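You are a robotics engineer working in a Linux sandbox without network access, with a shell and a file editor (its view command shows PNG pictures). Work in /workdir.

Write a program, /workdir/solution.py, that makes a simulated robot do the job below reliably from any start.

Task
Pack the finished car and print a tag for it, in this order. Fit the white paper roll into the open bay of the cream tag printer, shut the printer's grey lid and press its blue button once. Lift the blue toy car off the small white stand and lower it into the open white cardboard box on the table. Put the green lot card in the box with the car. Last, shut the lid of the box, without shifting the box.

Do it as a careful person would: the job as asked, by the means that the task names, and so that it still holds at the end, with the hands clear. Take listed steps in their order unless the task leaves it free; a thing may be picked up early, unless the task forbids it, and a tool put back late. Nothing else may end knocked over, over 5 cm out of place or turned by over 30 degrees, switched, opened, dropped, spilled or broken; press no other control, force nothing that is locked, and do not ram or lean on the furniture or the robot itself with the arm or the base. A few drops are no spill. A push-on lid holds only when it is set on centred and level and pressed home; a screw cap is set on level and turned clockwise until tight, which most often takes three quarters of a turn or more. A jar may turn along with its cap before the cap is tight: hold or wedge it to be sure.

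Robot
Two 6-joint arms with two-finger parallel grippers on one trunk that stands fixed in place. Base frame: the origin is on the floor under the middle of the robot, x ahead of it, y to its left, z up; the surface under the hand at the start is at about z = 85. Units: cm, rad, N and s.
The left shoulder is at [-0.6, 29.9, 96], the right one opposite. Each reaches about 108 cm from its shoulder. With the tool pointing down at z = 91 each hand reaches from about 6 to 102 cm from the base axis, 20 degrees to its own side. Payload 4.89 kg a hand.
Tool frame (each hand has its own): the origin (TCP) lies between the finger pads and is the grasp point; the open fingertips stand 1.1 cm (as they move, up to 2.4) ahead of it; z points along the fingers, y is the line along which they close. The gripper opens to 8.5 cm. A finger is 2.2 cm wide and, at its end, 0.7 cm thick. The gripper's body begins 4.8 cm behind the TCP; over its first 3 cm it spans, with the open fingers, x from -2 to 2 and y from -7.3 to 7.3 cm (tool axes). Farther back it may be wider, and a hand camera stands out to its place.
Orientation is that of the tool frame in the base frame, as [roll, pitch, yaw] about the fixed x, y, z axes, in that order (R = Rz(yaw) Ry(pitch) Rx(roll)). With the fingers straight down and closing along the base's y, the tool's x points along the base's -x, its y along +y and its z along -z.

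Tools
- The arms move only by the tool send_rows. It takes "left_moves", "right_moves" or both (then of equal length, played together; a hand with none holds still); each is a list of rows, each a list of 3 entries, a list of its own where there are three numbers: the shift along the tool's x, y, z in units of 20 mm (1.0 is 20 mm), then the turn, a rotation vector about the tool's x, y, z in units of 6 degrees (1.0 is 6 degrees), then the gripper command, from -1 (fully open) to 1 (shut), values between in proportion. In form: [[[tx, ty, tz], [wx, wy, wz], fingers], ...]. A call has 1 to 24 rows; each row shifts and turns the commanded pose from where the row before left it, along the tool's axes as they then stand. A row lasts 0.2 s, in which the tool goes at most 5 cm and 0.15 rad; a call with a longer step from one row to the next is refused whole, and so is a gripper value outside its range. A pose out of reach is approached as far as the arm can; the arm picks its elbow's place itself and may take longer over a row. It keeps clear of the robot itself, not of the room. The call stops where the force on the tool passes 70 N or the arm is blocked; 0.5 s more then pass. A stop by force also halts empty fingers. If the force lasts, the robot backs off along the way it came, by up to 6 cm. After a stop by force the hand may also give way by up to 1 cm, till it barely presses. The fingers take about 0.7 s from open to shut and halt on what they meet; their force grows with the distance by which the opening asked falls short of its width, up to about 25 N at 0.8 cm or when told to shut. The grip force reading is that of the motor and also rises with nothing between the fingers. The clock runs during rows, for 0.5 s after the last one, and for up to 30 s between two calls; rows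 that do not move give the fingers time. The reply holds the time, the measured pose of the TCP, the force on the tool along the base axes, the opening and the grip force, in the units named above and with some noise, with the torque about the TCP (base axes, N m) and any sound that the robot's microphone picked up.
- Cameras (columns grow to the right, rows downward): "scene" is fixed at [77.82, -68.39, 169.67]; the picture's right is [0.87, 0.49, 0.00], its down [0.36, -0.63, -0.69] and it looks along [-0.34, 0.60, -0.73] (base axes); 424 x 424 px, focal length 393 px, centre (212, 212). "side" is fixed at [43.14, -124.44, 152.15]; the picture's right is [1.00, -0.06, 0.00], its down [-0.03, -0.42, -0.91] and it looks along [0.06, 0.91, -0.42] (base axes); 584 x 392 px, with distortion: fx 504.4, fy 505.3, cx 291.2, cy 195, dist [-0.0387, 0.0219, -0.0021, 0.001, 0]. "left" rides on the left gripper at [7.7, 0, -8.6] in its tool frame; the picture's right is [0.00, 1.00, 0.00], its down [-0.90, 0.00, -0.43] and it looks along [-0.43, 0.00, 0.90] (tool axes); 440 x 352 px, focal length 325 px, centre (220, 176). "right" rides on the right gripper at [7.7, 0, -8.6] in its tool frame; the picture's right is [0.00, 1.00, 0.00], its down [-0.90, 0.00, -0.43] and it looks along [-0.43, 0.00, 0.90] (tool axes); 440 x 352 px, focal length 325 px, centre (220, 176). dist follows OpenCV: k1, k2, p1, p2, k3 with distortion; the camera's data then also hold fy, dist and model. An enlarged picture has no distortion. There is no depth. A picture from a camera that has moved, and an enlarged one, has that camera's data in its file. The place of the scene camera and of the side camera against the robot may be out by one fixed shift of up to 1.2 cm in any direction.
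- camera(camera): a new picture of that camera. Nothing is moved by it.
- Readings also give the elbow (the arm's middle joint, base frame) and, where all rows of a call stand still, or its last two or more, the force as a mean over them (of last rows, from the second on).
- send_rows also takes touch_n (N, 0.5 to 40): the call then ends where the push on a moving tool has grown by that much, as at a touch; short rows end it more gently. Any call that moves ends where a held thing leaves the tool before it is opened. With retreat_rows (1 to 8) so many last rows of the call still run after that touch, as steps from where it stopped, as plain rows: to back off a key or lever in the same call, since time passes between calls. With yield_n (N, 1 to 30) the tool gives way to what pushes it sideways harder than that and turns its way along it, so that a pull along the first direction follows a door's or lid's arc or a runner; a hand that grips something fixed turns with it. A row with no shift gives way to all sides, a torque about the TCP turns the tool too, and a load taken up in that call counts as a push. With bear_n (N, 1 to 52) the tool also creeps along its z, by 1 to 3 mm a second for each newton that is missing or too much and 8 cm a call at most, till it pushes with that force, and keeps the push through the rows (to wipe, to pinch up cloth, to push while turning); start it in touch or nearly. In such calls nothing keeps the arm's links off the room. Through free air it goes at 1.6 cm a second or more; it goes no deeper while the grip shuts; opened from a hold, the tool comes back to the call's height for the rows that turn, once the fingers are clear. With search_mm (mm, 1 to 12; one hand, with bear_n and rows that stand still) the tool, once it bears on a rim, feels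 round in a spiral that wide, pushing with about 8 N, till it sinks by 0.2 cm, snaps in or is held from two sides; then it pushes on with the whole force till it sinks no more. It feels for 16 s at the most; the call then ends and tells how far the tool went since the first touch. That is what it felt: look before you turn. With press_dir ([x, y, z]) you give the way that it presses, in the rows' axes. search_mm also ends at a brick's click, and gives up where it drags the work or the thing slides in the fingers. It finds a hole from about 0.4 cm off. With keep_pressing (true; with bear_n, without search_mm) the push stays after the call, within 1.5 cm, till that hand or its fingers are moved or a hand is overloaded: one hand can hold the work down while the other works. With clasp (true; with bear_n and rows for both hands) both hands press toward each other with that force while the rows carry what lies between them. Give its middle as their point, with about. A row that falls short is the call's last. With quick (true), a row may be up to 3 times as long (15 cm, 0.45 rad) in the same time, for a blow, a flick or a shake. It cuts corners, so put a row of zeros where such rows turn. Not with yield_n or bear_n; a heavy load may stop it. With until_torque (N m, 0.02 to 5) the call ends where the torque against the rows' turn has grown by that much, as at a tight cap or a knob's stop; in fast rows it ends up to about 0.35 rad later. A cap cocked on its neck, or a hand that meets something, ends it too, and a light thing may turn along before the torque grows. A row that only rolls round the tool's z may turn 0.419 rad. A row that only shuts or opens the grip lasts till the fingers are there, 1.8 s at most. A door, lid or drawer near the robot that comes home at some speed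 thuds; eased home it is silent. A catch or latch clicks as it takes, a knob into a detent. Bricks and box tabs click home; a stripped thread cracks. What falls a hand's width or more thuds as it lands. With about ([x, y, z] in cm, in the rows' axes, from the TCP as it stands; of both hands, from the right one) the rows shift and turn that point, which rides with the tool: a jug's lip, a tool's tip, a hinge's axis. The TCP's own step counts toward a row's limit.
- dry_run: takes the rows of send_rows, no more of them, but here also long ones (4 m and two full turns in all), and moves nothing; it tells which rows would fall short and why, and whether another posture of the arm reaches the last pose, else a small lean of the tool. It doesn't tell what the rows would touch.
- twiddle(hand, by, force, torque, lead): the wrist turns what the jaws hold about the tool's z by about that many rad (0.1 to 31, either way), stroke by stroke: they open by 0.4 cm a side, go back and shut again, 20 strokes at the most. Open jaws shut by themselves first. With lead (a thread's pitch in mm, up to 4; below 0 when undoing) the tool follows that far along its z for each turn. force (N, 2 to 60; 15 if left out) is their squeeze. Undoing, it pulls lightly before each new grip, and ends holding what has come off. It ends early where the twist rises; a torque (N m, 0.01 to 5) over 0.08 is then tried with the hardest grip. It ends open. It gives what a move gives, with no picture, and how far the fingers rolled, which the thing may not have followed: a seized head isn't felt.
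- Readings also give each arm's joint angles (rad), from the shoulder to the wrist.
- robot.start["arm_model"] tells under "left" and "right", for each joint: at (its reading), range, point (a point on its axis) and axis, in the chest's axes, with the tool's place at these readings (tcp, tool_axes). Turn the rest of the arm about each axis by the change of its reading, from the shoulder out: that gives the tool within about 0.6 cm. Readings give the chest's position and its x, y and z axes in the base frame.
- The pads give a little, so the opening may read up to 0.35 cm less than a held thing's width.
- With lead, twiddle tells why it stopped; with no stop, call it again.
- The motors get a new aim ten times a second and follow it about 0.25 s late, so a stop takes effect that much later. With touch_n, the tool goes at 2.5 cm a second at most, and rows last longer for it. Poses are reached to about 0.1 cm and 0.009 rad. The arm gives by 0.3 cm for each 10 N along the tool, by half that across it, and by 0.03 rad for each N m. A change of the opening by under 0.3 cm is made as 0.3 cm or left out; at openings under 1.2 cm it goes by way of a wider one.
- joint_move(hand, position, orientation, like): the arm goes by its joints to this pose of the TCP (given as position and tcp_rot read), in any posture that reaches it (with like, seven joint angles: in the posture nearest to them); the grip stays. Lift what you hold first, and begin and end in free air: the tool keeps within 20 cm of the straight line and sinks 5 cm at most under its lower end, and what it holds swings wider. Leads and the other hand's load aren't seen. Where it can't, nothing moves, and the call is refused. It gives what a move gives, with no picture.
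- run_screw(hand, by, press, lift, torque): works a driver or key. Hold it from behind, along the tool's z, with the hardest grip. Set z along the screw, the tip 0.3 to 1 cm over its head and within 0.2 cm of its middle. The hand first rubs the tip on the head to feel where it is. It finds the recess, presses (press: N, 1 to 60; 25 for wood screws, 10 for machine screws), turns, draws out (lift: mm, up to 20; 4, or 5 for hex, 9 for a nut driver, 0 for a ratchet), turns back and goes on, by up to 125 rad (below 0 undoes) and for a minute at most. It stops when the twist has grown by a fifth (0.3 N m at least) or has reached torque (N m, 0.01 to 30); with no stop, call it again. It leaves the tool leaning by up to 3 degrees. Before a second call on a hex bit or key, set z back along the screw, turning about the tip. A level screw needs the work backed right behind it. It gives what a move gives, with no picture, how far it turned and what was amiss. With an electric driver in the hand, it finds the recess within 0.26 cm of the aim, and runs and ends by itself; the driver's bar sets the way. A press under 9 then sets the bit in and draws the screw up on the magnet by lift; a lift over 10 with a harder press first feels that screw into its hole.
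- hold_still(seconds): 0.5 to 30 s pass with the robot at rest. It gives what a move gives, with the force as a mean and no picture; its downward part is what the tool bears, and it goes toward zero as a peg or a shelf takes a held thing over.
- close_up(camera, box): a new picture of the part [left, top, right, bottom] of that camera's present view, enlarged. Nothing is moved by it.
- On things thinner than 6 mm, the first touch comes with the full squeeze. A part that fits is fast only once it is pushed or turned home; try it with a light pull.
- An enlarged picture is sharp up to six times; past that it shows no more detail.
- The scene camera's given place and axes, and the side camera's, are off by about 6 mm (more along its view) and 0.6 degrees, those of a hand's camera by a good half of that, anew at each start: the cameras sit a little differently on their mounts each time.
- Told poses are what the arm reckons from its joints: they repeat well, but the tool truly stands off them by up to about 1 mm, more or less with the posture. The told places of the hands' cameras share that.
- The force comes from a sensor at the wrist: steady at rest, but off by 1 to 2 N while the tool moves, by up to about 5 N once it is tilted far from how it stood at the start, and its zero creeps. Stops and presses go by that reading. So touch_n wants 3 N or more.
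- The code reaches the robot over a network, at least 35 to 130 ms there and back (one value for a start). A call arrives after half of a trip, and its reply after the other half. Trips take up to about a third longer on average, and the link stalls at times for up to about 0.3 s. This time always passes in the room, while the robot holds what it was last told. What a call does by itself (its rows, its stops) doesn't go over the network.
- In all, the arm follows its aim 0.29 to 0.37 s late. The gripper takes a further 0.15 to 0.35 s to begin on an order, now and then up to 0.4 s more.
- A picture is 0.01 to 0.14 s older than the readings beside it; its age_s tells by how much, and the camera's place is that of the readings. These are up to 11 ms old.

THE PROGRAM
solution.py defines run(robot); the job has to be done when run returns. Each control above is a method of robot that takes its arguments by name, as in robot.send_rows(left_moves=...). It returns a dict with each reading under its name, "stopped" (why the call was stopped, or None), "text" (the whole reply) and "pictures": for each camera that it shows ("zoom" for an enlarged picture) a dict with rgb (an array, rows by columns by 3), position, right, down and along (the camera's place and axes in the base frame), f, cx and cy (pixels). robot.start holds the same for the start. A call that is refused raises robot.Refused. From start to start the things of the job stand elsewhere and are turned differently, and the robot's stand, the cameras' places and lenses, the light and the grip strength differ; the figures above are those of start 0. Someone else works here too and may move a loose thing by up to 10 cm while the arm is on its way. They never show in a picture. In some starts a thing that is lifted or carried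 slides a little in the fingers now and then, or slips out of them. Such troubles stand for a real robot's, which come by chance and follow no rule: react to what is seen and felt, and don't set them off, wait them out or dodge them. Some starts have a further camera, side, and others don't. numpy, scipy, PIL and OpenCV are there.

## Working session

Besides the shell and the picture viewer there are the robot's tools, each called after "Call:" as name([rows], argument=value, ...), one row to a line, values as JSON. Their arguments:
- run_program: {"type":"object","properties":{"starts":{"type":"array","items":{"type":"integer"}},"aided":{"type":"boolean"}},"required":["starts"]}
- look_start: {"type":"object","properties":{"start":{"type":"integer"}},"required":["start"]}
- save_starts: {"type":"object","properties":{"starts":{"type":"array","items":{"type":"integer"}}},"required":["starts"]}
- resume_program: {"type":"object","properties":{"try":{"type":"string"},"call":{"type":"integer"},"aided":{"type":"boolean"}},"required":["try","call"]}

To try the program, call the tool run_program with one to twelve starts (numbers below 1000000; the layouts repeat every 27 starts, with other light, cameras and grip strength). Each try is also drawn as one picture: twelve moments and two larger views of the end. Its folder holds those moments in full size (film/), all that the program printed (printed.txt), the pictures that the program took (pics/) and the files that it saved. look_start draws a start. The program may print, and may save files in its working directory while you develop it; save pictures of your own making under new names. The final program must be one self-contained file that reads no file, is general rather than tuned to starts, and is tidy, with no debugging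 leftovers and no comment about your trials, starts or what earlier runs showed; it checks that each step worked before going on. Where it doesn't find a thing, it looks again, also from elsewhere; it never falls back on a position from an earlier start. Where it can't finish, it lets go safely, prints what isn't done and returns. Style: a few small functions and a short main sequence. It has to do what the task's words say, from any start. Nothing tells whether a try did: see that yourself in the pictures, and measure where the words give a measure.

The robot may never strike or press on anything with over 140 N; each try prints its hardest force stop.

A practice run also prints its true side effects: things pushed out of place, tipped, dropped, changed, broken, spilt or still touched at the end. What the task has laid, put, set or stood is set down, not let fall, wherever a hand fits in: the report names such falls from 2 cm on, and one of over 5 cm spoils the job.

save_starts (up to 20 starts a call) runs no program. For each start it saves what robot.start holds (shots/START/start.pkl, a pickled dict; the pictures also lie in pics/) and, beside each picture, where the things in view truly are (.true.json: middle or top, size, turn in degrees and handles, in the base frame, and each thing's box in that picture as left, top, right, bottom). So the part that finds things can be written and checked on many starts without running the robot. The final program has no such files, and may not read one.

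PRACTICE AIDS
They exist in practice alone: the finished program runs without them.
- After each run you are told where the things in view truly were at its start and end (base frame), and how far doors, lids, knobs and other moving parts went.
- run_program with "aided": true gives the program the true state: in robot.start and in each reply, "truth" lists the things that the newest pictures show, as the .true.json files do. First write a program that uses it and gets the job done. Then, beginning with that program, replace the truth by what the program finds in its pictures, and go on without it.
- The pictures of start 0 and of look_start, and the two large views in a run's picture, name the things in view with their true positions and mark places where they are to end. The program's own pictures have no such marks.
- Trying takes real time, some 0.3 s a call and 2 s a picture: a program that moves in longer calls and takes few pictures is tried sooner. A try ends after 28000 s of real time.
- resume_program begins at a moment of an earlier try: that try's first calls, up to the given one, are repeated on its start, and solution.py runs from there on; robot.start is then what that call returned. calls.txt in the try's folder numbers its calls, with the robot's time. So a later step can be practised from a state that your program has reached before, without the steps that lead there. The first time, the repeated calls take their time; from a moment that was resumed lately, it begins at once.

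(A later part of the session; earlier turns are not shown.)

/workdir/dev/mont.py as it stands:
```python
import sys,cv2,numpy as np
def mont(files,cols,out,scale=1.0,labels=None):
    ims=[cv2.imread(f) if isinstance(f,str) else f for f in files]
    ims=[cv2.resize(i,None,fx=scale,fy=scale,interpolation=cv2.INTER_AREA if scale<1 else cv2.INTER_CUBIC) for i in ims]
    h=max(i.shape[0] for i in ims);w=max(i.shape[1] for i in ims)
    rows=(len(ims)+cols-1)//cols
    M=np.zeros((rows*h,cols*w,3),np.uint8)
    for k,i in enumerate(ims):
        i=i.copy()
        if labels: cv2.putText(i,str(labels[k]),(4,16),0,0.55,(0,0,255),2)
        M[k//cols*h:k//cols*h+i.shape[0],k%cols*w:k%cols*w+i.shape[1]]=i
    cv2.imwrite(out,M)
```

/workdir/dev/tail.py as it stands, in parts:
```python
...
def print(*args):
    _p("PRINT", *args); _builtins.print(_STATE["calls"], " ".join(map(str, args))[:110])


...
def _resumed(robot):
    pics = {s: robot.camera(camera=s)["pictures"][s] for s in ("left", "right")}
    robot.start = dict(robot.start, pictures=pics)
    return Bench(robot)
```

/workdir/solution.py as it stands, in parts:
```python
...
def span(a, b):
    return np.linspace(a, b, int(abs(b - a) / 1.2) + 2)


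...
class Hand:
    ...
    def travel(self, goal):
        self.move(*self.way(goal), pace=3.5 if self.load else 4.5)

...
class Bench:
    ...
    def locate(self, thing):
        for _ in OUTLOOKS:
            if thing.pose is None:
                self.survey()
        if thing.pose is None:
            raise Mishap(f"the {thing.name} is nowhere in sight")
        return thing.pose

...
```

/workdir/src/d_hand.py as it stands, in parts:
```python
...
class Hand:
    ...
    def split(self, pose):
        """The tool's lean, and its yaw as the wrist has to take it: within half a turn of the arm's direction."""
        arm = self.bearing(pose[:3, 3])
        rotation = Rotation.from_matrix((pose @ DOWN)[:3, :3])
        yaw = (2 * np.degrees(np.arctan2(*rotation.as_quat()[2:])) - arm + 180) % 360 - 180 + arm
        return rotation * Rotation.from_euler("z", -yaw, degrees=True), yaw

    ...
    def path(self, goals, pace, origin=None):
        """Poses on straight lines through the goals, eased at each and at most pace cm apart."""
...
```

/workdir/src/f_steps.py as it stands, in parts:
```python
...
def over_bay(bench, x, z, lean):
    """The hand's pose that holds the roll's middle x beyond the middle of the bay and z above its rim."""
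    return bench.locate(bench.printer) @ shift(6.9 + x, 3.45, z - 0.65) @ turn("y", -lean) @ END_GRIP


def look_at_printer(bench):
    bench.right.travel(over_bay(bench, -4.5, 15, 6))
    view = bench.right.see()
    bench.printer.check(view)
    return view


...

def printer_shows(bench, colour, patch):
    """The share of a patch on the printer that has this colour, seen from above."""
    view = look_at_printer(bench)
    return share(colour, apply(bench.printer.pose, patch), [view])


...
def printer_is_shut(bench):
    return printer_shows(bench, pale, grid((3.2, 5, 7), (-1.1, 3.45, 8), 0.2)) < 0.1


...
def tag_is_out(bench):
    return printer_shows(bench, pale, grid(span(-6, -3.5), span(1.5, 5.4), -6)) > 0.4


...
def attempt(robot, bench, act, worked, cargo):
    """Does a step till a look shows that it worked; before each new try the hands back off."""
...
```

Call:
run_program(starts=[1122,1123,1124,1125,1126,1128,1145,1133,1141])

```text
start 1122: the program ran to its end; ended at 381 s after 187 calls; force stops 0; side effects: none; picture: runs/094_start1122/film.png
truly, at the start (base frame, cm): tag roll middle [47.4, -8.5, 88.0], turned 156.0 degrees; printer roll bay top [89.4, -20.5, 86.4], turned -90.0 degrees; printer lid middle [94.1, -20.5, 98.4], turned to 80.0 degrees (shut 0.0, open 105.0); print button middle [82.5, -23.9, 93.5], slid to -0.0 (shut 0.0, open 0.3); toy car middle [63.7, 39.2, 91.5], turned -35.0 degrees; toy box middle [46.4, 22.1, 89.3], turned -89.0 degrees; lot card middle [44.0, -32.0, 91.7], turned -90.0 degrees; box lid middle [53.0, 22.2, 99.8], turned to 100.0 degrees (shut 0.0, open 150.0); direction switch middle [66.6, -6.5, 103.9], slid to -0.5 (shut -0.5, open 0.5); bonnet screw middle [61.8, 36.5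, 92.3], turned -35.0 degrees; car roof middle [64.7, 40.6, 94.1], turned -35.0 degrees; front right wheel middle [57.9, 37.3, 89.7], turned to 0.0 degrees (shut 0.0, open 360.0); roof screw middle [65.1, 41.2, 94.2], turned -35.0 degrees; front left wheel middle [63.9, 33.1, 89.7], turned to 0.0 degrees (shut 0.0, open 360.0); cordless screwdriver middle [68.5, -6.5, 97.5], turned -90.0 degrees; car roof middle [61.0, 21.5, 85.3], turned -80.0 degrees
truly, at the end (base frame, cm): tag roll middle [89.1, -20.3, 89.2], turned 180.0 degrees; printer lid middle [90.1, -20.5, 93.9], turned to -0.0 degrees (shut 0.0, open 105.0); print button middle [82.5, -23.9, 93.5], slid to -0.0 (shut 0.0, open 0.3); toy car middle [45.9, 22.4, 88.9], turned -180.0 degrees; toy box middle [46.3, 22.1, 89.3], turned -89.0 degrees; lot card middle [50.1, 22.3, 88.9], turned 90.0 degrees; box lid middle [45.8, 22.1, 93.6], turned to -0.0 degrees (shut 0.0, open 150.0); tape measure middle [44.0, -32.0, 88.3], turned -90.0 degrees; bench scale tare button middle [59.9, -49.0, 86.9], slid to -0.0 (shut 0.0, open 0.2); bonnet screw middle [45.9, 25.7, 89.7], turned -180.0 degrees; front right wheel middle [49.5, 27.3, 87.1], turned to 1.0 degrees (shut 0.0, open 360.0); car roof middle [45.9, 20.7, 91.5], turned -180.0 degrees; roof screw middle [45.9, 20.0, 91.6], turned -180.0 degrees
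truly, parts that move: printer lid turns from 0 (shut) to 105 (open) degrees: 80 at the start, -0 to 80 on the way, -0 at the end; print button slides from 0 (shut) to 3 (open) mm: -0 at the start, -0 to 2.4 on the way, -0 at the end; box lid turns from 0 (shut) to 150 (open) degrees: 100 at the start, -0 to 100.3 on the way, -0 at the end; direction switch slides from -5 (shut) to 5 (open) mm: -5 at the start, -5 to -5 on the way, -5 at the end; front right wheel turns from 0 (shut) to 360 (open) degrees: 0 at the start, 0 to 1 on the way, 1 at the end; front left wheel turns from 0 (shut) to 360 (open) degrees: 0 at the start, 0 to 16.2 on the way, 16.2 at the end; rear right wheel turns from 0 (shut) to 360 (open) degrees: 0 at the start, 0 to 0.8 on the way, 0.8 at the end; rear left wheel turns from 0 (shut) to 360 (open) degrees: 0 at the start, 0 to 1.7 on the way, 1.7 at the end
All done.

start 1123: the program ran to its end; ended at 413 s after 206 calls; force stops 0; side effects: none; picture: runs/094_start1123/film.png
truly, at the start (base frame, cm): tag roll middle [45.6, -26.8, 88.0], turned 129.0 degrees; printer lid middle [89.1, -25.5, 98.4], turned to 80.0 degrees (shut 0.0, open 105.0); print button middle [77.5, -28.9, 93.5], slid to -0.0 (shut 0.0, open 0.3); toy car middle [58.7, 34.2, 91.5], turned -35.0 degrees; toy box middle [38.9, 12.9, 89.3], turned -117.0 degrees; lot card middle [39.0, -37.0, 91.7], turned -90.0 degrees; box lid middle [44.8, 9.9, 99.8], turned to 100.0 degrees (shut 0.0, open 150.0); direction switch middle [61.6, -11.5, 103.9], slid to -0.5 (shut -0.5, open 0.5); cordless screwdriver middle [63.5, -11.5, 97.5], turned -90.0 degrees; tape measure middle [39.0, -37.0, 88.3], turned -90.0 degrees; spare wheel middle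 [55.7, -25.3, 86.0], turned -47.0 degrees; parts tray middle [57.5, -24.5, 86.8], turned -88.0 degrees; spare wheel middle [59.1, -27.2, 86.0], turned -71.0 degrees; spare wheel middle [55.8, -21.5, 86.0], turned -82.0 degrees; spare wheel middle [59.3, -23.1, 86.0], turned -58.0 degrees
truly, at the end (base frame, cm): tag roll middle [84.1, -25.6, 89.2], turned 180.0 degrees; printer lid middle [85.1, -25.5, 93.9], turned to -0.0 degrees (shut 0.0, open 105.0); print button middle [77.5, -28.9, 93.5], slid to -0.0 (shut 0.0, open 0.3); toy car middle [38.5, 13.2, 88.9], turned 152.0 degrees; toy box middle [38.9, 12.9, 89.3], turned -117.0 degrees; lot card middle [42.5, 11.5, 88.9], turned 63.0 degrees; box lid middle [38.4, 13.2, 93.6], turned to -0.0 degrees (shut 0.0, open 150.0); tape measure middle [39.0, -37.0, 88.3], turned -90.0 degrees; bench scale tare button middle [54.9, -54.0, 86.9], slid to -0.0 (shut 0.0, open 0.2); bench scale middle [63.5, -48.5, 85.9], turned -90.0 degrees
truly, parts that move: printer lid turns from 0 (shut) to 105 (open) degrees: 80 at the start, -0 to 80 on the way, -0 at the end; print button slides from 0 (shut) to 3 (open) mm: -0 at the start, -0 to 2.4 on the way, -0 at the end; box lid turns from 0 (shut) to 150 (open) degrees: 100 at the start, -0 to 100.2 on the way, -0 at the end; direction switch slides from -5 (shut) to 5 (open) mm: -5 at the start, -5 to -5 on the way, -5 at the end; front right wheel turns from 0 (shut) to 360 (open) degrees: 0 at the start, -0.3 to 0 on the way, -0.3 at the end; front left wheel turns from 0 (shut) to 360 (open) degrees: 0 at the start, 0 to 10.1 on the way, 9.9 at the end; rear left wheel turns from 0 (shut) to 360 (open) degrees: 0 at the start, 0 to 0.3 on the way, 0.1 at the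 end; rear right wheel turns from 0 (shut) to 360 (open) degrees: 0 at the start, -0.3 to 0 on the way, -0.3 at the end
All done.

start 1124: the program ran to its end; ended at 372 s after 189 calls; force stops 0; side effects: none; picture: runs/094_start1124/film.png
truly, at the start (base frame, cm): tag roll middle [48.0, -8.7, 88.0], turned 62.0 degrees; printer lid middle [94.1, -25.5, 98.4], turned to 80.0 degrees (shut 0.0, open 105.0); print button middle [82.5, -28.9, 93.5], slid to -0.0 (shut 0.0, open 0.3); toy car middle [63.7, 34.2, 91.5], turned -35.0 degrees; toy box middle [43.7, 9.8, 89.3], turned -6.0 degrees; lot card middle [44.0, -37.0, 91.7], turned -90.0 degrees; box lid middle [44.3, 16.4, 99.8], turned to 100.0 degrees (shut 0.0, open 150.0); tape measure middle [44.0, -37.0, 88.3], turned -90.0 degrees; cordless screwdriver middle [68.5, -11.5, 97.5], turned -90.0 degrees; spare wheel middle [60.7, -25.3, 86.0], turned -47.0 degrees; parts tray middle [62.5, -24.5, 86.8], turned -88.0 degrees; spare wheel middle [60.8, -21.5, 86.0], turned -82.0 degrees; spare wheel middle [64.1, -27.2, 86.0], turned -71.0 degrees; spare wheel middle [64.3, -23.1, 86.0], turned -58.0 degrees
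truly, at the end (base frame, cm): tag roll middle [89.4, -25.4, 89.3], turned 179.0 degrees; printer lid middle [90.1, -25.5, 93.9], turned to -0.0 degrees (shut 0.0, open 105.0); print button middle [82.5, -28.9, 93.5], slid to -0.0 (shut 0.0, open 0.3); toy car middle [43.6, 9.6, 88.9], turned -96.0 degrees; toy box middle [43.7, 9.8, 89.3], turned -6.0 degrees; lot card middle [44.1, 13.8, 89.0], turned -6.0 degrees; box lid middle [43.6, 9.2, 93.6], turned to -0.0 degrees (shut 0.0, open 150.0); tape measure middle [44.0, -37.0, 88.3], turned -90.0 degrees; bench scale tare button middle [59.9, -54.0, 86.9], slid to -0.0 (shut 0.0, open 0.2); bench scale middle [68.5, -48.5, 85.9], turned -90.0 degrees
truly, parts that move: printer lid turns from 0 (shut) to 105 (open) degrees: 80 at the start, -0 to 80 on the way, -0 at the end; print button slides from 0 (shut) to 3 (open) mm: -0 at the start, -0 to 2.5 on the way, -0 at the end; box lid turns from 0 (shut) to 150 (open) degrees: 100 at the start, -0 to 100.2 on the way, -0 at the end; front right wheel turns from 0 (shut) to 360 (open) degrees: 0 at the start, -0.6 to 0 on the way, -0.4 at the end; front left wheel turns from 0 (shut) to 360 (open) degrees: 0 at the start, -0.2 to 2.5 on the way, 2.5 at the end; rear left wheel turns from 0 (shut) to 360 (open) degrees: 0 at the start, -1.1 to 1.4 on the way, 1.4 at the end; rear right wheel turns from 0 (shut) to 360 (open) degrees: 0 at the start, -0.7 to 0 on the way, -0.4 at the end; direction switch slides from -5 (shut) to 5 (open) mm: -5 at the start, -5 to -5 on the way, -5 at the end
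All done.

start 1125: the program ran to its end; ended at 400 s after 189 calls; force stops 0; side effects: none; picture: runs/094_start1125/film.png
truly, at the start (base frame, cm): tag roll middle [38.7, -23.2, 88.0], turned -171.0 degrees; printer lid middle [94.1, -25.5, 98.4], turned to 80.0 degrees (shut 0.0, open 105.0); print button middle [82.5, -28.9, 93.5], slid to -0.0 (shut 0.0, open 0.3); toy car middle [63.7, 34.2, 91.5], turned -35.0 degrees; toy box middle [43.5, 4.1, 89.3], turned 106.0 degrees; lot card middle [43.9, -37.0, 91.7], turned -90.0 degrees; box lid middle [37.2, 2.3, 99.8], turned to 100.0 degrees (shut 0.0, open 150.0); direction switch middle [66.5, -11.5, 103.9], slid to -0.5 (shut -0.5, open 0.5); tape measure middle [44.0, -37.0, 88.3], turned -90.0 degrees; cordless screwdriver middle [68.5, -11.5, 97.5], turned -90.0 degrees; spare wheel middle [60.7, -25.3, 86.0], turned -47.0 degrees; parts tray middle [62.5, -24.5, 86.8], turned -88.0 degrees; spare wheel middle [64.1, -27.2, 86.0], turned -71.0 degrees; spare wheel middle [60.8, -21.5, 86.0], turned -82.0 degrees; spare wheel middle [64.3, -23.1, 86.0], turned -58.0 degrees; start button middle [66.9, 6.5, 88.7], slid to -0.0 (shut 0.0, open 0.3)
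truly, at the end (base frame, cm): tag roll middle [89.4, -25.5, 89.2], turned -179.0 degrees; printer lid middle [90.1, -25.5, 93.9], turned to -0.0 degrees (shut 0.0, open 105.0); print button middle [82.5, -28.9, 93.5], slid to -0.0 (shut 0.0, open 0.3); toy car middle [44.1, 3.6, 88.9], turned -164.0 degrees; toy box middle [43.7, 4.1, 89.3], turned 106.0 degrees; lot card middle [39.9, 2.8, 89.0], turned 106.0 degrees; box lid middle [44.2, 4.3, 93.6], turned to -0.0 degrees (shut 0.0, open 150.0); tape measure middle [44.0, -37.0, 88.3], turned -90.0 degrees; bench scale tare button middle [59.9, -54.0, 86.9], slid to -0.0 (shut 0.0, open 0.2); bench scale middle [68.5, -48.5, 85.9], turned -90.0 degrees
truly, parts that move: printer lid turns from 0 (shut) to 105 (open) degrees: 80 at the start, -0 to 80 on the way, -0 at the end; print button slides from 0 (shut) to 3 (open) mm: -0 at the start, -0 to 2.5 on the way, -0 at the end; box lid turns from 0 (shut) to 150 (open) degrees: 100 at the start, -0 to 100.2 on the way, -0 at the end; direction switch slides from -5 (shut) to 5 (open) mm: -5 at the start, -5 to -5 on the way, -5 at the end; start button slides from 0 (shut) to 3 (open) mm: -0 at the start, -0 to -0 on the way, -0 at the end; bench scale tare button slides from 0 (shut) to 2 (open) mm: -0 at the start, -0 to -0 on the way, -0 at the end; rear right wheel turns from 0 (shut) to 360 (open) degrees: 0 at the start, -9.9 to 0 on the way, -9.9 at the end; front right wheel turns from 0 (shut) to 360 (open) degrees: 0 at the start, 0 to 1 on the way, 1 at the end
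All done.

start 1126: the program ran to its end; ended at 379 s after 190 calls; force stops 0; side effects: none; picture: runs/094_start1126/film.png
truly, at the start (base frame, cm): tag roll middle [33.5, -13.9, 88.0], turned 159.0 degrees; printer lid middle [89.1, -25.5, 98.4], turned to 80.0 degrees (shut 0.0, open 105.0); print button middle [77.5, -28.9, 93.5], slid to -0.0 (shut 0.0, open 0.3); toy car middle [58.7, 34.2, 91.5], turned -35.0 degrees; toy box middle [39.7, 9.0, 89.3], turned 46.0 degrees; lot card middle [38.9, -37.0, 91.7], turned -90.0 degrees; box lid middle [34.9, 13.6, 99.8], turned to 100.0 degrees (shut 0.0, open 150.0); direction switch middle [61.5, -11.5, 103.9], slid to -0.5 (shut -0.5, open 0.5); cordless screwdriver middle [63.5, -11.5, 97.5], turned -90.0 degrees; tape measure middle [39.0, -37.0, 88.3], turned -90.0 degrees; spare wheel middle [55.8, -21.5, 86.0], turned -82.0 degrees; spare wheel middle [55.7, -25.3, 86.0], turned -47.0 degrees; parts tray middle [57.5, -24.5, 86.8], turned -88.0 degrees; parts tray middle [53.2, -10.0, 86.2], turned -92.0 degrees; spare wheel middle [59.3, -23.1, 86.0], turned -58.0 degrees; spare wheel middle [59.1, -27.2, 86.0], turned -71.0 degrees
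truly, at the end (base frame, cm): tag roll middle [84.2, -25.6, 89.2], turned -178.0 degrees; printer lid middle [85.1, -25.5, 93.9], turned to -0.0 degrees (shut 0.0, open 105.0); print button middle [77.5, -28.9, 93.5], slid to -0.0 (shut 0.0, open 0.3); toy car middle [40.1, 8.6, 88.9], turned 137.0 degrees; toy box middle [39.8, 8.9, 89.3], turned 46.0 degrees; lot card middle [37.0, 11.6, 88.9], turned 46.0 degrees; box lid middle [40.2, 8.5, 93.6], turned to -0.0 degrees (shut 0.0, open 150.0); tape measure middle [39.0, -37.0, 88.3], turned -90.0 degrees; bench scale tare button middle [54.9, -54.0, 86.9], slid to -0.0 (shut 0.0, open 0.2); bench scale middle [63.5, -48.5, 85.9], turned -90.0 degrees
truly, parts that move: printer lid turns from 0 (shut) to 105 (open) degrees: 80 at the start, -0 to 80 on the way, -0 at the end; print button slides from 0 (shut) to 3 (open) mm: -0 at the start, -0 to 2.5 on the way, -0 at the end; box lid turns from 0 (shut) to 150 (open) degrees: 100 at the start, -0 to 100.3 on the way, -0 at the end; direction switch slides from -5 (shut) to 5 (open) mm: -5 at the start, -5 to -5 on the way, -5 at the end; front right wheel turns from 0 (shut) to 360 (open) degrees: 0 at the start, 0 to 6.8 on the way, 6.8 at the end; rear left wheel turns from 0 (shut) to 360 (open) degrees: 0 at the start, 0 to 0.1 on the way, 0.1 at the end; front left wheel turns from 0 (shut) to 360 (open) degrees: 0 at the start, 0 to 0.1 on the way, 0.1 at the end; rear right wheel turns from 0 (shut) to 360 (open) degrees: 0 at the start, -0.3 to 0.4 on the way, 0.4 at the end
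All done.

start 1128: the program ran to its end; ended at 278 s after 156 calls; force stops 0; side effects: none; picture: runs/094_start1128/film.png
truly, at the start (base frame, cm): tag roll middle [44.6, -15.9, 88.0], turned -38.0 degrees; printer lid middle [89.1, -30.5, 98.4], turned to 80.0 degrees (shut 0.0, open 105.0); print button middle [77.5, -33.9, 93.5], slid to -0.0 (shut 0.0, open 0.3); toy car middle [58.7, 29.2, 91.5], turned -35.0 degrees; toy box middle [39.5, 12.5, 89.3], turned 115.0 degrees; lot card middle [38.9, -42.0, 91.7], turned -90.0 degrees; box lid middle [33.5, 9.7, 99.8], turned to 100.0 degrees (shut 0.0, open 150.0); direction switch middle [61.5, -16.5, 103.9], slid to -0.5 (shut -0.5, open 0.5); cordless screwdriver middle [63.5, -16.5, 97.5], turned -90.0 degrees; spare wheel middle [55.8, -26.5, 86.0], turned -82.0 degrees; spare wheel middle [55.7, -30.3, 86.0], turned -47.0 degrees; parts tray middle [57.5, -29.5, 86.8], turned -88.0 degrees; spare wheel middle [59.3, -28.1, 86.0], turned -58.0 degrees; spare screw middle [53.0, -15.6, 85.8], turned -130.0 degrees; spare wheel middle [59.1, -32.2, 86.0], turned -71.0 degrees; parts tray middle [53.2, -15.0, 86.2], turned -92.0 degrees
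truly, at the end (base frame, cm): tag roll middle [84.4, -30.6, 89.2], turned -1.0 degrees; printer lid middle [85.1, -30.5, 93.9], turned to -0.0 degrees (shut 0.0, open 105.0); print button middle [77.5, -33.9, 93.5], slid to -0.0 (shut 0.0, open 0.3); toy car middle [58.7, 29.2, 91.5], turned -35.0 degrees; toy box middle [39.5, 12.5, 89.3], turned 115.0 degrees; lot card middle [38.9, -42.0, 91.7], turned -90.0 degrees; box lid middle [33.5, 9.7, 99.8], turned to 100.0 degrees (shut 0.0, open 150.0); tape measure middle [39.0, -42.0, 88.3], turned -90.0 degrees; bench scale tare button middle [54.9, -59.0, 86.9], slid to -0.0 (shut 0.0, open 0.2); car roof middle [59.7, 30.6, 94.1], turned -35.0 degrees; rear right wheel middle [58.6, 35.5, 89.7], turned to 0.0 degrees (shut 0.0, open 360.0); bench scale middle [63.5, -53.5, 85.9], turned -90.0 degrees; front right wheel middle [52.9, 27.3, 89.7], turned to 0.0 degrees (shut 0.0, open 360.0); spare wheel middle [55.7, -30.3, 86.0], turned -47.0 degrees; spare wheel middle [59.1, -32.2, 86.0], turned -71.0 degrees; rear left wheel middle [64.6, 31.3, 89.7], turned to 0.0 degrees (shut 0.0, open 360.0)
truly, parts that move: printer lid turns from 0 (shut) to 105 (open) degrees: 80 at the start, -0 to 80 on the way, -0 at the end; print button slides from 0 (shut) to 3 (open) mm: -0 at the start, -0 to 2.4 on the way, -0 at the end; box lid turns from 0 (shut) to 150 (open) degrees: 100 at the start, 100 to 100 on the way, 100 at the end; direction switch slides from -5 (shut) to 5 (open) mm: -5 at the start, -5 to -5 on the way, -5 at the end; rear right wheel turns from 0 (shut) to 360 (open) degrees: 0 at the start, 0 to 0 on the way, 0 at the end; front right wheel turns from 0 (shut) to 360 (open) degrees: 0 at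 the start, 0 to 0 on the way, 0 at the end; rear left wheel turns from 0 (shut) to 360 (open) degrees: 0 at the start, 0 to 0 on the way, 0 at the end; rear left wheel turns from 0 (shut) to 360 (open) degrees: 0 at the start, 0 to 0 on the way, 0 at the end
Not done: print the tag; lower the car into the box; put the card in the box; shut the box

start 1145: the program ran to its end; ended at 396 s after 189 calls; force stops 0; side effects: none; picture: runs/094_start1145/film.png
truly, at the start (base frame, cm): tag roll middle [42.8, -9.8, 88.0], turned -116.0 degrees; printer lid middle [89.1, -25.5, 98.4], turned to 80.0 degrees (shut 0.0, open 105.0); print button middle [77.5, -28.9, 93.5], slid to -0.0 (shut 0.0, open 0.3); toy car middle [58.7, 34.2, 91.5], turned -35.0 degrees; toy box middle [39.7, 12.4, 89.3], turned 125.0 degrees; lot card middle [38.9, -37.0, 91.7], turned -90.0 degrees; box lid middle [34.3, 8.6, 99.8], turned to 100.0 degrees (shut 0.0, open 150.0); direction switch middle [61.5, -11.5, 103.9], slid to -0.5 (shut -0.5, open 0.5); bonnet screw middle [56.8, 31.5, 92.3], turned -35.0 degrees; front left wheel middle [58.9, 28.1, 89.7], turned to 0.0 degrees (shut 0.0, open 360.0); car roof middle [56.0, 16.4, 85.3], turned -80.0 degrees; start button middle [61.9, 6.5, 88.7], slid to -0.0 (shut 0.0, open 0.3); front right wheel middle [52.9, 32.3, 89.7], turned to 0.0 degrees (shut 0.0, open 360.0); car roof middle [59.7, 35.6, 94.1], turned -35.0 degrees; roof screw middle [60.1, 36.2, 94.2], turned -35.0 degrees; stop button middle [61.9, 0.5, 88.7], slid to -0.0 (shut 0.0, open 0.3)
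truly, at the end (base frame, cm): tag roll middle [84.3, -25.4, 89.2], turned 1.0 degrees; printer lid middle [85.1, -25.5, 93.9], turned to -0.0 degrees (shut 0.0, open 105.0); print button middle [77.5, -28.9, 93.5], slid to -0.0 (shut 0.0, open 0.3); toy car middle [40.0, 12.8, 88.9], turned -144.0 degrees; toy box middle [39.8, 12.4, 89.3], turned 125.0 degrees; lot card middle [36.5, 10.3, 88.9], turned 125.0 degrees; box lid middle [40.2, 12.8, 93.6], turned to -0.0 degrees (shut 0.0, open 150.0); tape measure middle [39.0, -37.0, 88.3], turned -90.0 degrees; bench scale tare button middle [54.9, -54.0, 86.9], slid to -0.0 (shut 0.0, open 0.2); bench scale middle [63.5, -48.5, 85.9], turned -90.0 degrees
truly, parts that move: printer lid turns from 0 (shut) to 105 (open) degrees: 80 at the start, -0 to 80 on the way, -0 at the end; print button slides from 0 (shut) to 3 (open) mm: -0 at the start, -0 to 2.5 on the way, -0 at the end; box lid turns from 0 (shut) to 150 (open) degrees: 100 at the start, -0 to 100.2 on the way, -0 at the end; direction switch slides from -5 (shut) to 5 (open) mm: -5 at the start, -5 to -5 on the way, -5 at the end; front left wheel turns from 0 (shut) to 360 (open) degrees: 0 at the start, 0 to 0.1 on the way, 0.1 at the end; start button slides from 0 (shut) to 3 (open) mm: -0 at the start, -0 to -0 on the way, -0 at the end; front right wheel turns from 0 (shut) to 360 (open) degrees: 0 at the start, -1 to 0 on the way, -0.1 at the end; stop button slides from 0 (shut) to 3 (open) mm: -0 at the start, -0 to -0 on the way, -0 at the end
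All done.

start 1133: the program ran to its end; ended at 392 s after 190 calls; force stops 0; side effects: none; picture: runs/094_start1133/film.png
truly, at the start (base frame, cm): tag roll middle [35.3, -22.8, 88.0], turned -6.0 degrees; printer lid middle [89.1, -25.5, 98.4], turned to 80.0 degrees (shut 0.0, open 105.0); print button middle [77.5, -28.9, 93.5], slid to -0.0 (shut 0.0, open 0.3); toy car middle [58.7, 34.2, 91.5], turned -35.0 degrees; toy box middle [35.9, -3.3, 89.3], turned 111.0 degrees; lot card middle [39.0, -37.0, 91.7], turned -90.0 degrees; box lid middle [29.8, -5.7, 99.8], turned to 100.0 degrees (shut 0.0, open 150.0); direction switch middle [61.6, -11.5, 103.9], slid to -0.5 (shut -0.5, open 0.5); bench scale tare button middle [54.9, -54.0, 86.9], slid to -0.0 (shut 0.0, open 0.2); bench scale middle [63.5, -48.5, 85.9], turned -90.0 degrees; start button middle [61.9, 6.5, 88.7], slid to -0.0 (shut 0.0, open 0.3); cordless screwdriver middle [63.5, -11.5, 97.5], turned -90.0 degrees; tape measure middle [39.0, -37.0, 88.3], turned -90.0 degrees; spare wheel middle [59.1, -27.2, 86.0], turned -71.0 degrees; stop button middle [61.9, 0.5, 88.7], slid to -0.0 (shut 0.0, open 0.3); bonnet screw middle [56.8, 31.5, 92.3], turned -35.0 degrees
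truly, at the end (base frame, cm): tag roll middle [84.6, -25.7, 89.2], turned 1.0 degrees; printer lid middle [85.1, -25.5, 93.9], turned to -0.0 degrees (shut 0.0, open 105.0); print button middle [77.5, -28.9, 93.5], slid to -0.0 (shut 0.0, open 0.3); toy car middle [36.5, -3.3, 88.9], turned -158.0 degrees; toy box middle [36.0, -3.3, 89.3], turned 111.0 degrees; lot card middle [32.5, -4.8, 88.9], turned 112.0 degrees; box lid middle [36.5, -3.1, 93.6], turned to -0.0 degrees (shut 0.0, open 150.0); tape measure middle [39.0, -37.0, 88.3], turned -90.0 degrees; bench scale tare button middle [54.9, -54.0, 86.9], slid to -0.0 (shut 0.0, open 0.2); bench scale middle [63.5, -48.5, 85.9], turned -90.0 degrees
truly, parts that move: printer lid turns from 0 (shut) to 105 (open) degrees: 80 at the start, -0 to 80 on the way, -0 at the end; print button slides from 0 (shut) to 3 (open) mm: -0 at the start, -0 to 2.4 on the way, -0 at the end; box lid turns from 0 (shut) to 150 (open) degrees: 100 at the start, -0 to 100.4 on the way, -0 at the end; direction switch slides from -5 (shut) to 5 (open) mm: -5 at the start, -5 to -5 on the way, -5 at the end; bench scale tare button slides from 0 (shut) to 2 (open) mm: -0 at the start, -0 to -0 on the way, -0 at the end; start button slides from 0 (shut) to 3 (open) mm: -0 at the start, -0 to -0 on the way, -0 at the end; stop button slides from 0 (shut) to 3 (open) mm: -0 at the start, -0 to -0 on the way, -0 at the end; rear right wheel turns from 0 (shut) to 360 (open) degrees: 0 at the start, -0.3 to 0.1 on the way, 0.1 at the end
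All done.

start 1141: the program ran to its end; ended at 383 s after 188 calls; force stops 0; side effects: none; picture: runs/094_start1141/film.png
truly, at the start (base frame, cm): tag roll middle [40.2, -6.4, 88.0], turned -14.0 degrees; printer lid middle [89.1, -25.5, 98.4], turned to 80.0 degrees (shut 0.0, open 105.0); print button middle [77.5, -28.9, 93.5], slid to -0.0 (shut 0.0, open 0.3); toy car middle [58.7, 34.2, 91.5], turned -35.0 degrees; toy box middle [44.4, 10.7, 89.3], turned 92.0 degrees; lot card middle [39.0, -37.0, 91.7], turned -90.0 degrees; box lid middle [37.8, 10.5, 99.8], turned to 100.0 degrees (shut 0.0, open 150.0); direction switch middle [61.6, -11.5, 103.9], slid to -0.5 (shut -0.5, open 0.5); cordless screwdriver middle [63.5, -11.5, 97.5], turned -90.0 degrees; tape measure middle [39.0, -37.0, 88.3], turned -90.0 degrees; spare wheel middle [55.7, -25.3, 86.0], turned -47.0 degrees; parts tray middle [57.5, -24.5, 86.8], turned -88.0 degrees; spare wheel middle [55.8, -21.5, 86.0], turned -82.0 degrees; spare wheel middle [59.1, -27.2, 86.0], turned -71.0 degrees; spare wheel middle [59.3, -23.1, 86.0], turned -58.0 degrees; start button middle [61.9, 6.5, 88.7], slid to -0.0 (shut 0.0, open 0.3)
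truly, at the end (base frame, cm): tag roll middle [84.0, -25.5, 89.3], turned 0.0 degrees; printer lid middle [85.1, -25.5, 93.9], turned to -0.0 degrees (shut 0.0, open 105.0); print button middle [77.5, -28.9, 93.5], slid to -0.0 (shut 0.0, open 0.3); toy car middle [45.0, 10.4, 88.9], turned -178.0 degrees; toy box middle [44.5, 10.7, 89.3], turned 92.0 degrees; lot card middle [40.8, 10.4, 88.9], turned 92.0 degrees; box lid middle [45.1, 10.7, 93.6], turned to -0.0 degrees (shut 0.0, open 150.0); tape measure middle [39.0, -37.0, 88.3], turned -90.0 degrees; bench scale tare button middle [54.9, -54.0, 86.9], slid to -0.0 (shut 0.0, open 0.2); bench scale middle [63.5, -48.5, 85.9], turned -90.0 degrees
truly, parts that move: printer lid turns from 0 (shut) to 105 (open) degrees: 80 at the start, -0 to 80 on the way, -0 at the end; print button slides from 0 (shut) to 3 (open) mm: -0 at the start, -0 to 2.4 on the way, -0 at the end; box lid turns from 0 (shut) to 150 (open) degrees: 100 at the start, -0 to 100.6 on the way, -0 at the end; direction switch slides from -5 (shut) to 5 (open) mm: -5 at the start, -5 to -5 on the way, -5 at the end; start button slides from 0 (shut) to 3 (open) mm: -0 at the start, -0 to -0 on the way, -0 at the end; rear right wheel turns from 0 (shut) to 360 (open) degrees: 0 at the start, -1.3 to 0 on the way, -0.9 at the end; front right wheel turns from 0 (shut) to 360 (open) degrees: 0 at the start, 0 to 9 on the way, 9 at the end; front left wheel turns from 0 (shut) to 360 (open) degrees: 0 at the start, -0.4 to 0 on the way, -0.3 at the end
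All done.
```

```bash
cd /workdir && ls runs/094_start1128/pics/*right.png | sed 's/.*\///' | tr '\n' ' '; python3 - <<'E'
import sys,glob,cv2
sys.path.insert(0,'/workdir/dev')
from mont import mont
fs=sorted(glob.glob('/workdir/runs/094_start1128/pics/*right.png'))
fs=[f for f in fs if int(f.split('/')[-1][:3])>60][:3]
mont([cv2.imread(f) for f in fs],3,'/workdir/view/m1.png',1,[f.split('/')[-1][:5] for f in fs])
E
ls runs/*/pics.pkl | wc -l; cat dev/margins.py | head -30
```

```text
000_right.png 002_right.png 020_right.png 024_right.png 028_right.png 032_right.png 054_right.png 077_right.png 088_right.png 097_right.png 109_right.png 121_right.png 132_right.png 144_right.png 155_right.png 166_right.png 178_right.png 203
# margins of the vision tests in the logs of the given runs
import glob,re,sys,collections,numpy as np
Q=collections.defaultdict(list); E=collections.defaultdict(list)
for pat in sys.argv[1:]:
  for d in sorted(glob.glob(f'/workdir/runs/{pat}_start*')):
    try: L=open(d+'/log.txt').read().split('\n')
    except Exception: continue
    tag=d.split('/')[-1].replace('_start','/'); step=''
    for l in L:
        if '] == ' in l: step=l.split()[2]
        m=re.match(r'\[\d+\] (find|check|lower_into_box|BOXMEAN\d)(?: \(other ([\d.]+)\))?(?: lid \S+ true \S+)? (\w+) q ([\d.]+) at \[.*?\] \S+ err \[(.*?)\] (\S+)',l)
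        if m:
            e=np.array(m[5].split(),float); k=f'{m[1]} {m[3]}'+(' '+step if m[3]=='car' and m[1]=='find' else '')
            if np.hypot(*e[:2])>3: Q['FALSE '+k].append((-float(m[4]),tag))
            else:
                if not m[1].startswith('BOXMEAN'): Q[k].append((float(m[4]),tag))
                E[k].append((-round(float(np.hypot(*e[:2])),2),tag))
        m=re.match(r'\[\d+\] share (\w+) (\S+)',l)
        if m: Q[f'share {m[1]} {step}'].append((float(m[2]),tag))
        m=re.match(r'\[\d+\] reseat (\w+) q (\S+) .*middle err \[(.*?)\]',l)
        if m: Q['reseat '+m[1]].append((float(m[2]),tag)); E['reseat '+m[1]].append((-round(float(abs(np.array(m[3].split(),float)).max()),2),tag))
        m=re.match(r'\[\d+\] touch short (\S+)',l)
        if m: Q['short '+step].append((float(m[1]),tag))
for k in sorted(Q):
    v=sorted(Q[k]); s=lambda t:f'{abs(t[0]):.2f}@{t[1]}'
    if k.startswith(('share','short')):
        v=[t for t in v if t[0]>0 or 'shut' in k] or v
        print(f'{k:28} n={len(v)} low',*map(s,v[:2]),'high',*map(s,v[-2:]))
    else: print(f'{k:28} n={len(v)} med {abs(v[len(v)//2][0]):.2f} worst',*map(s,v[:3]),'| err',*map(s,sorted(E[k])[:2]))
```

View /workdir/view/m1.png

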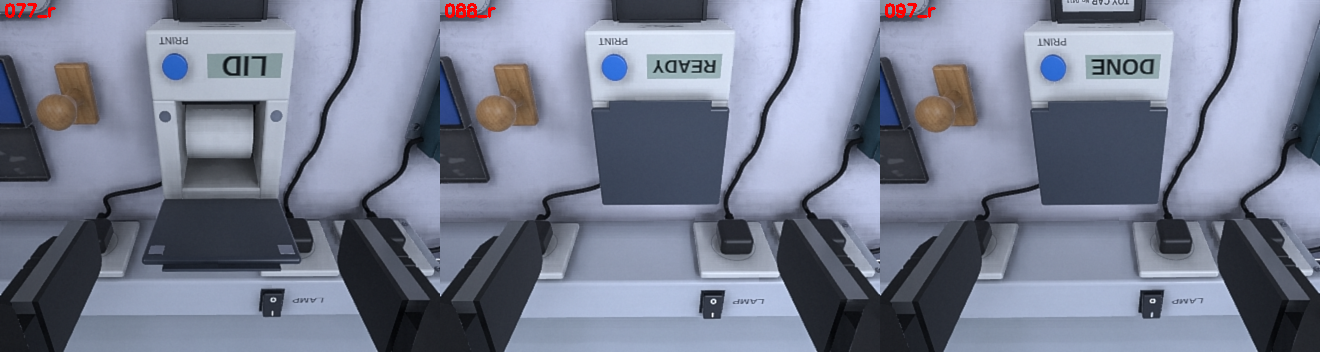

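```bash
cd /workdir && python3 - <<'E'
p='src/f_steps.py'; s=open(p).read()
for old,new in [('''def look_at_printer(bench):
    bench.right.travel(over_bay(bench, -4.5, 15, 6))
''','''def look_at_printer(bench, back=4.5):
    bench.right.travel(over_bay(bench, -back, 15, 6))
'''),('''def printer_shows(bench, colour, patch):
    """The share of a patch on the printer that has this colour, seen from above."""
    view = look_at_printer(bench)
''','''def printer_shows(bench, colour, patch, back=4.5):
    """The share of a patch on the printer that has this colour, seen from above and so far back from the bay."""
    view = look_at_printer(bench, back)
'''),('''span(1.5, 5.4), -6)) > 0.4''','''span(1.5, 5.4), -6), back=11) > 0.3''')]:
    assert s.count(old)==1
    s=s.replace(old,new)
open(p,'w').write(s)
E
python3 dev/margins.py '05?' '06?' '07?' '08?' '09?' | grep -E "^share|^short" | cut -c1-150
cat > dev/exp_tag.py <<'E'


def _go(robot):
    bench = _resumed(robot)
    bench.locate(bench.printer)
    print("before", tag_is_out(bench), printer_is_shut(bench))
    print(attempt(robot, bench, print_tag, tag_is_out, None))


_run = _go
E
cat src/*.py dev/tail.py dev/exp_tag.py > solution.py; grep -n camera runs/094_start1128/calls.txt | cut -d: -f1 | tr '\n' ' '
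```

```text
share blue shut_box          n=24 low 0.00@052/1004 0.00@052/1014 high 0.00@089/1105 0.00@091/1118
share green                  n=1 low 0.12@087/1105 high 0.12@087/1105
share green pack_card        n=24 low 0.00@068/17 0.09@058/1014 high 0.15@091/1118 0.18@080/14
share pale load_roll         n=15 low 1.00@052/1004 1.00@052/1014 high 1.00@092/1118 1.00@093/1114
share pale print_tag         n=13 low 0.71@052/1004 0.71@052/1014 high 0.71@085/1105 0.71@091/1118
share pale shut_box          n=39 low 0.04@080/14 0.05@080/14 high 1.00@085/1105 1.00@091/1118
share pale shut_printer      n=13 low 0.00@052/1004 0.00@052/1014 high 0.00@085/1105 0.00@091/1118
short                        n=1 low 0.04@087/1105 high 0.04@087/1105
short aside                  n=4 low 0.80@093/1114 1.59@093/1114 high 1.63@093/1114 1.65@093/1114
short load_roll              n=18 low 0.48@052/1014 0.97@070/1058 high 1.41@092/1118 1.45@091/1118
short pack_car               n=27 low 0.63@052/1014 0.91@085/1105 high 1.56@091/1118 1.66@080/14
short pack_card              n=99 low 0.02@068/17 0.03@068/10 high 2.84@067/1 2.88@067/8
short print_tag              n=13 low 0.27@058/1025 0.40@052/1004 high 0.52@068/4 0.52@068/8
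short shut_box               n=39 low 0.02@080/14 0.03@065/22 high 1.02@081/17 1.05@081/14
short shut_printer           n=13 low 0.88@070/1058 0.89@085/1105 high 0.98@058/1025 0.99@068/4
1 2 5 8 11 14 18 21 24 27 33 35 44 45 62 71 78 88 98 108 118 128 138 148 
```

Call:
resume_program(try="094_start1128", call=71, aided=true)

```text
start 1128: the program ran to its end; ended at 186 s after 38 calls; force stops 0; side effects: none; picture: runs/095_start1128/film.png
truly, at the start (base frame, cm): tag roll middle [44.6, -15.9, 88.0], turned -38.0 degrees; printer lid middle [89.1, -30.5, 98.4], turned to 80.0 degrees (shut 0.0, open 105.0); print button middle [77.5, -33.9, 93.5], slid to -0.0 (shut 0.0, open 0.3); toy car middle [58.7, 29.2, 91.5], turned -35.0 degrees; toy box middle [39.5, 12.5, 89.3], turned 115.0 degrees; lot card middle [38.9, -42.0, 91.7], turned -90.0 degrees; box lid middle [33.5, 9.7, 99.8], turned to 100.0 degrees (shut 0.0, open 150.0); direction switch middle [61.5, -16.5, 103.9], slid to -0.5 (shut -0.5, open 0.5); cordless screwdriver middle [63.5, -16.5, 97.5], turned -90.0 degrees; spare wheel middle [55.8, -26.5, 86.0], turned -82.0 degrees; spare wheel middle [55.7, -30.3, 86.0], turned -47.0 degrees; parts tray middle [57.5, -29.5, 86.8], turned -88.0 degrees; spare wheel middle [59.3, -28.1, 86.0], turned -58.0 degrees; spare screw middle [53.0, -15.6, 85.8], turned -130.0 degrees; spare wheel middle [59.1, -32.2, 86.0], turned -71.0 degrees; parts tray middle [53.2, -15.0, 86.2], turned -92.0 degrees
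truly, at the end (base frame, cm): tag roll middle [84.4, -30.6, 89.2], turned -1.0 degrees; printer lid middle [85.1, -30.5, 93.9], turned to -0.0 degrees (shut 0.0, open 105.0); print button middle [77.5, -33.9, 93.5], slid to -0.0 (shut 0.0, open 0.3); toy car middle [58.7, 29.2, 91.5], turned -35.0 degrees; toy box middle [39.5, 12.5, 89.3], turned 115.0 degrees; lot card middle [38.9, -42.0, 91.7], turned -90.0 degrees; box lid middle [33.5, 9.7, 99.8], turned to 100.0 degrees (shut 0.0, open 150.0); cordless screwdriver middle [63.5, -16.5, 97.5], turned -90.0 degrees; tag printer middle [79.8, -30.5, 89.2], turned -90.0 degrees; spare wheel middle [59.3, -28.1, 86.0], turned -58.0 degrees; spare wheel middle [59.1, -32.2, 86.0], turned -71.0 degrees; rubber stamp middle [82.0, -45.0, 88.9], turned 0.0 degrees; parts tray middle [57.5, -29.5, 86.8], turned -88.0 degrees; charging dock cord middle [83.3, -19.2, 85.5]; spare wheel middle [55.7, -30.3, 86.0], turned -47.0 degrees; spare wheel middle [55.8, -26.5, 86.0], turned -82.0 degrees
truly, parts that move: printer lid turns from 0 (shut) to 105 (open) degrees: 80 at the start, -0 to 80 on the way, -0 at the end; print button slides from 0 (shut) to 3 (open) mm: -0 at the start, -0 to 2.3 on the way, -0 at the end; box lid turns from 0 (shut) to 150 (open) degrees: 100 at the start, 100 to 100 on the way, 100 at the end; direction switch slides from -5 (shut) to 5 (open) mm: -5 at the start, -5 to -5 on the way, -5 at the end; rear right wheel turns from 0 (shut) to 360 (open) degrees: 0 at the start, 0 to 0 on the way, 0 at the end; front right wheel turns from 0 (shut) to 360 (open) degrees: 0 at the start, 0 to 0 on the way, 0 at the end; rear left wheel turns from 0 (shut) to 360 (open) degrees: 0 at the start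, 0 to 0 on the way, 0 at the end; rear left wheel turns from 0 (shut) to 360 (open) degrees: 0 at the start, 0 to 0 on the way, 0 at the end
31 before False True
38 True
```

```bash
cd /workdir && grep -E "share|printer|PRINT|touch" runs/095_start1128/log.txt | cut -c1-130; python3 - <<'E'
import sys,glob,cv2
sys.path.insert(0,'/workdir/dev')
from mont import mont
fs=sorted(glob.glob('/workdir/runs/095_start1128/pics/*right.png'))[-3:]
mont([cv2.resize(cv2.imread(f),(330,264),interpolation=cv2.INTER_AREA) for f in fs],3,'/workdir/view/m1.png',1,[f.split('/')[-1][:5] for f in fs])
E
cat dev/ends.py; cat runs/094_start1128/pics/097_right.json
```

```text
[27] find printer q 0.51 at [ 77.16 -34.26  94.08] -0 err [-0.34 -0.36  0.18] -0.5
[29] check (other 0.54) printer q 0.54 at [ 77.19 -34.09  94.12] -1 err [-0.31 -0.19  0.22] -0.7
[29] share pale 0.0
[31] check (other 0.53) printer q 0.53 at [ 77.34 -34.08  93.96] -0 err [-0.16 -0.18  0.06] -0.3
[31] share pale 0.0
[31] PRINT before False True
[34] touch short 0.53
[38] check (other 0.55) printer q 0.55 at [ 77.14 -34.07  94.23] -1 err [-0.36 -0.17  0.33] -0.8
[38] share pale 0.9
[38] PRINT True
import sys,glob,json,cv2
sys.path.insert(0,'/workdir/dev')
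from mont import mont
ims,labs=[],[]
for d in sorted(glob.glob(f'/workdir/runs/{sys.argv[1]}_start*')):
    R=[f for f in sorted(glob.glob(d+'/pics/*_right.json')) if json.load(open(f))['position'][0]>70 and json.load(open(f))['position'][2]<125]
    L=sorted(glob.glob(d+'/pics/*_left.png'))
    for f in (R[-1].replace('.json','.png'),L[-2],sorted(glob.glob(d+'/film/*.png'))[-1]):
        ims.append(cv2.resize(cv2.imread(f),(240,200),interpolation=cv2.INTER_AREA)); labs.append(d.split('start')[-1])
mont(ims,6,'/workdir/view/m1.png',1,labs)
{"position": [70.88, -30.56, 118.86], "right": [0.0089, 1.0, 0.0035], "down": [0.8539, -0.0093, 0.5204], "along": [0.5204, -0.0016, -0.8539], "f": 324.8, "cx": 220.0, "cy": 176.0, "age_s": 0.129}
```

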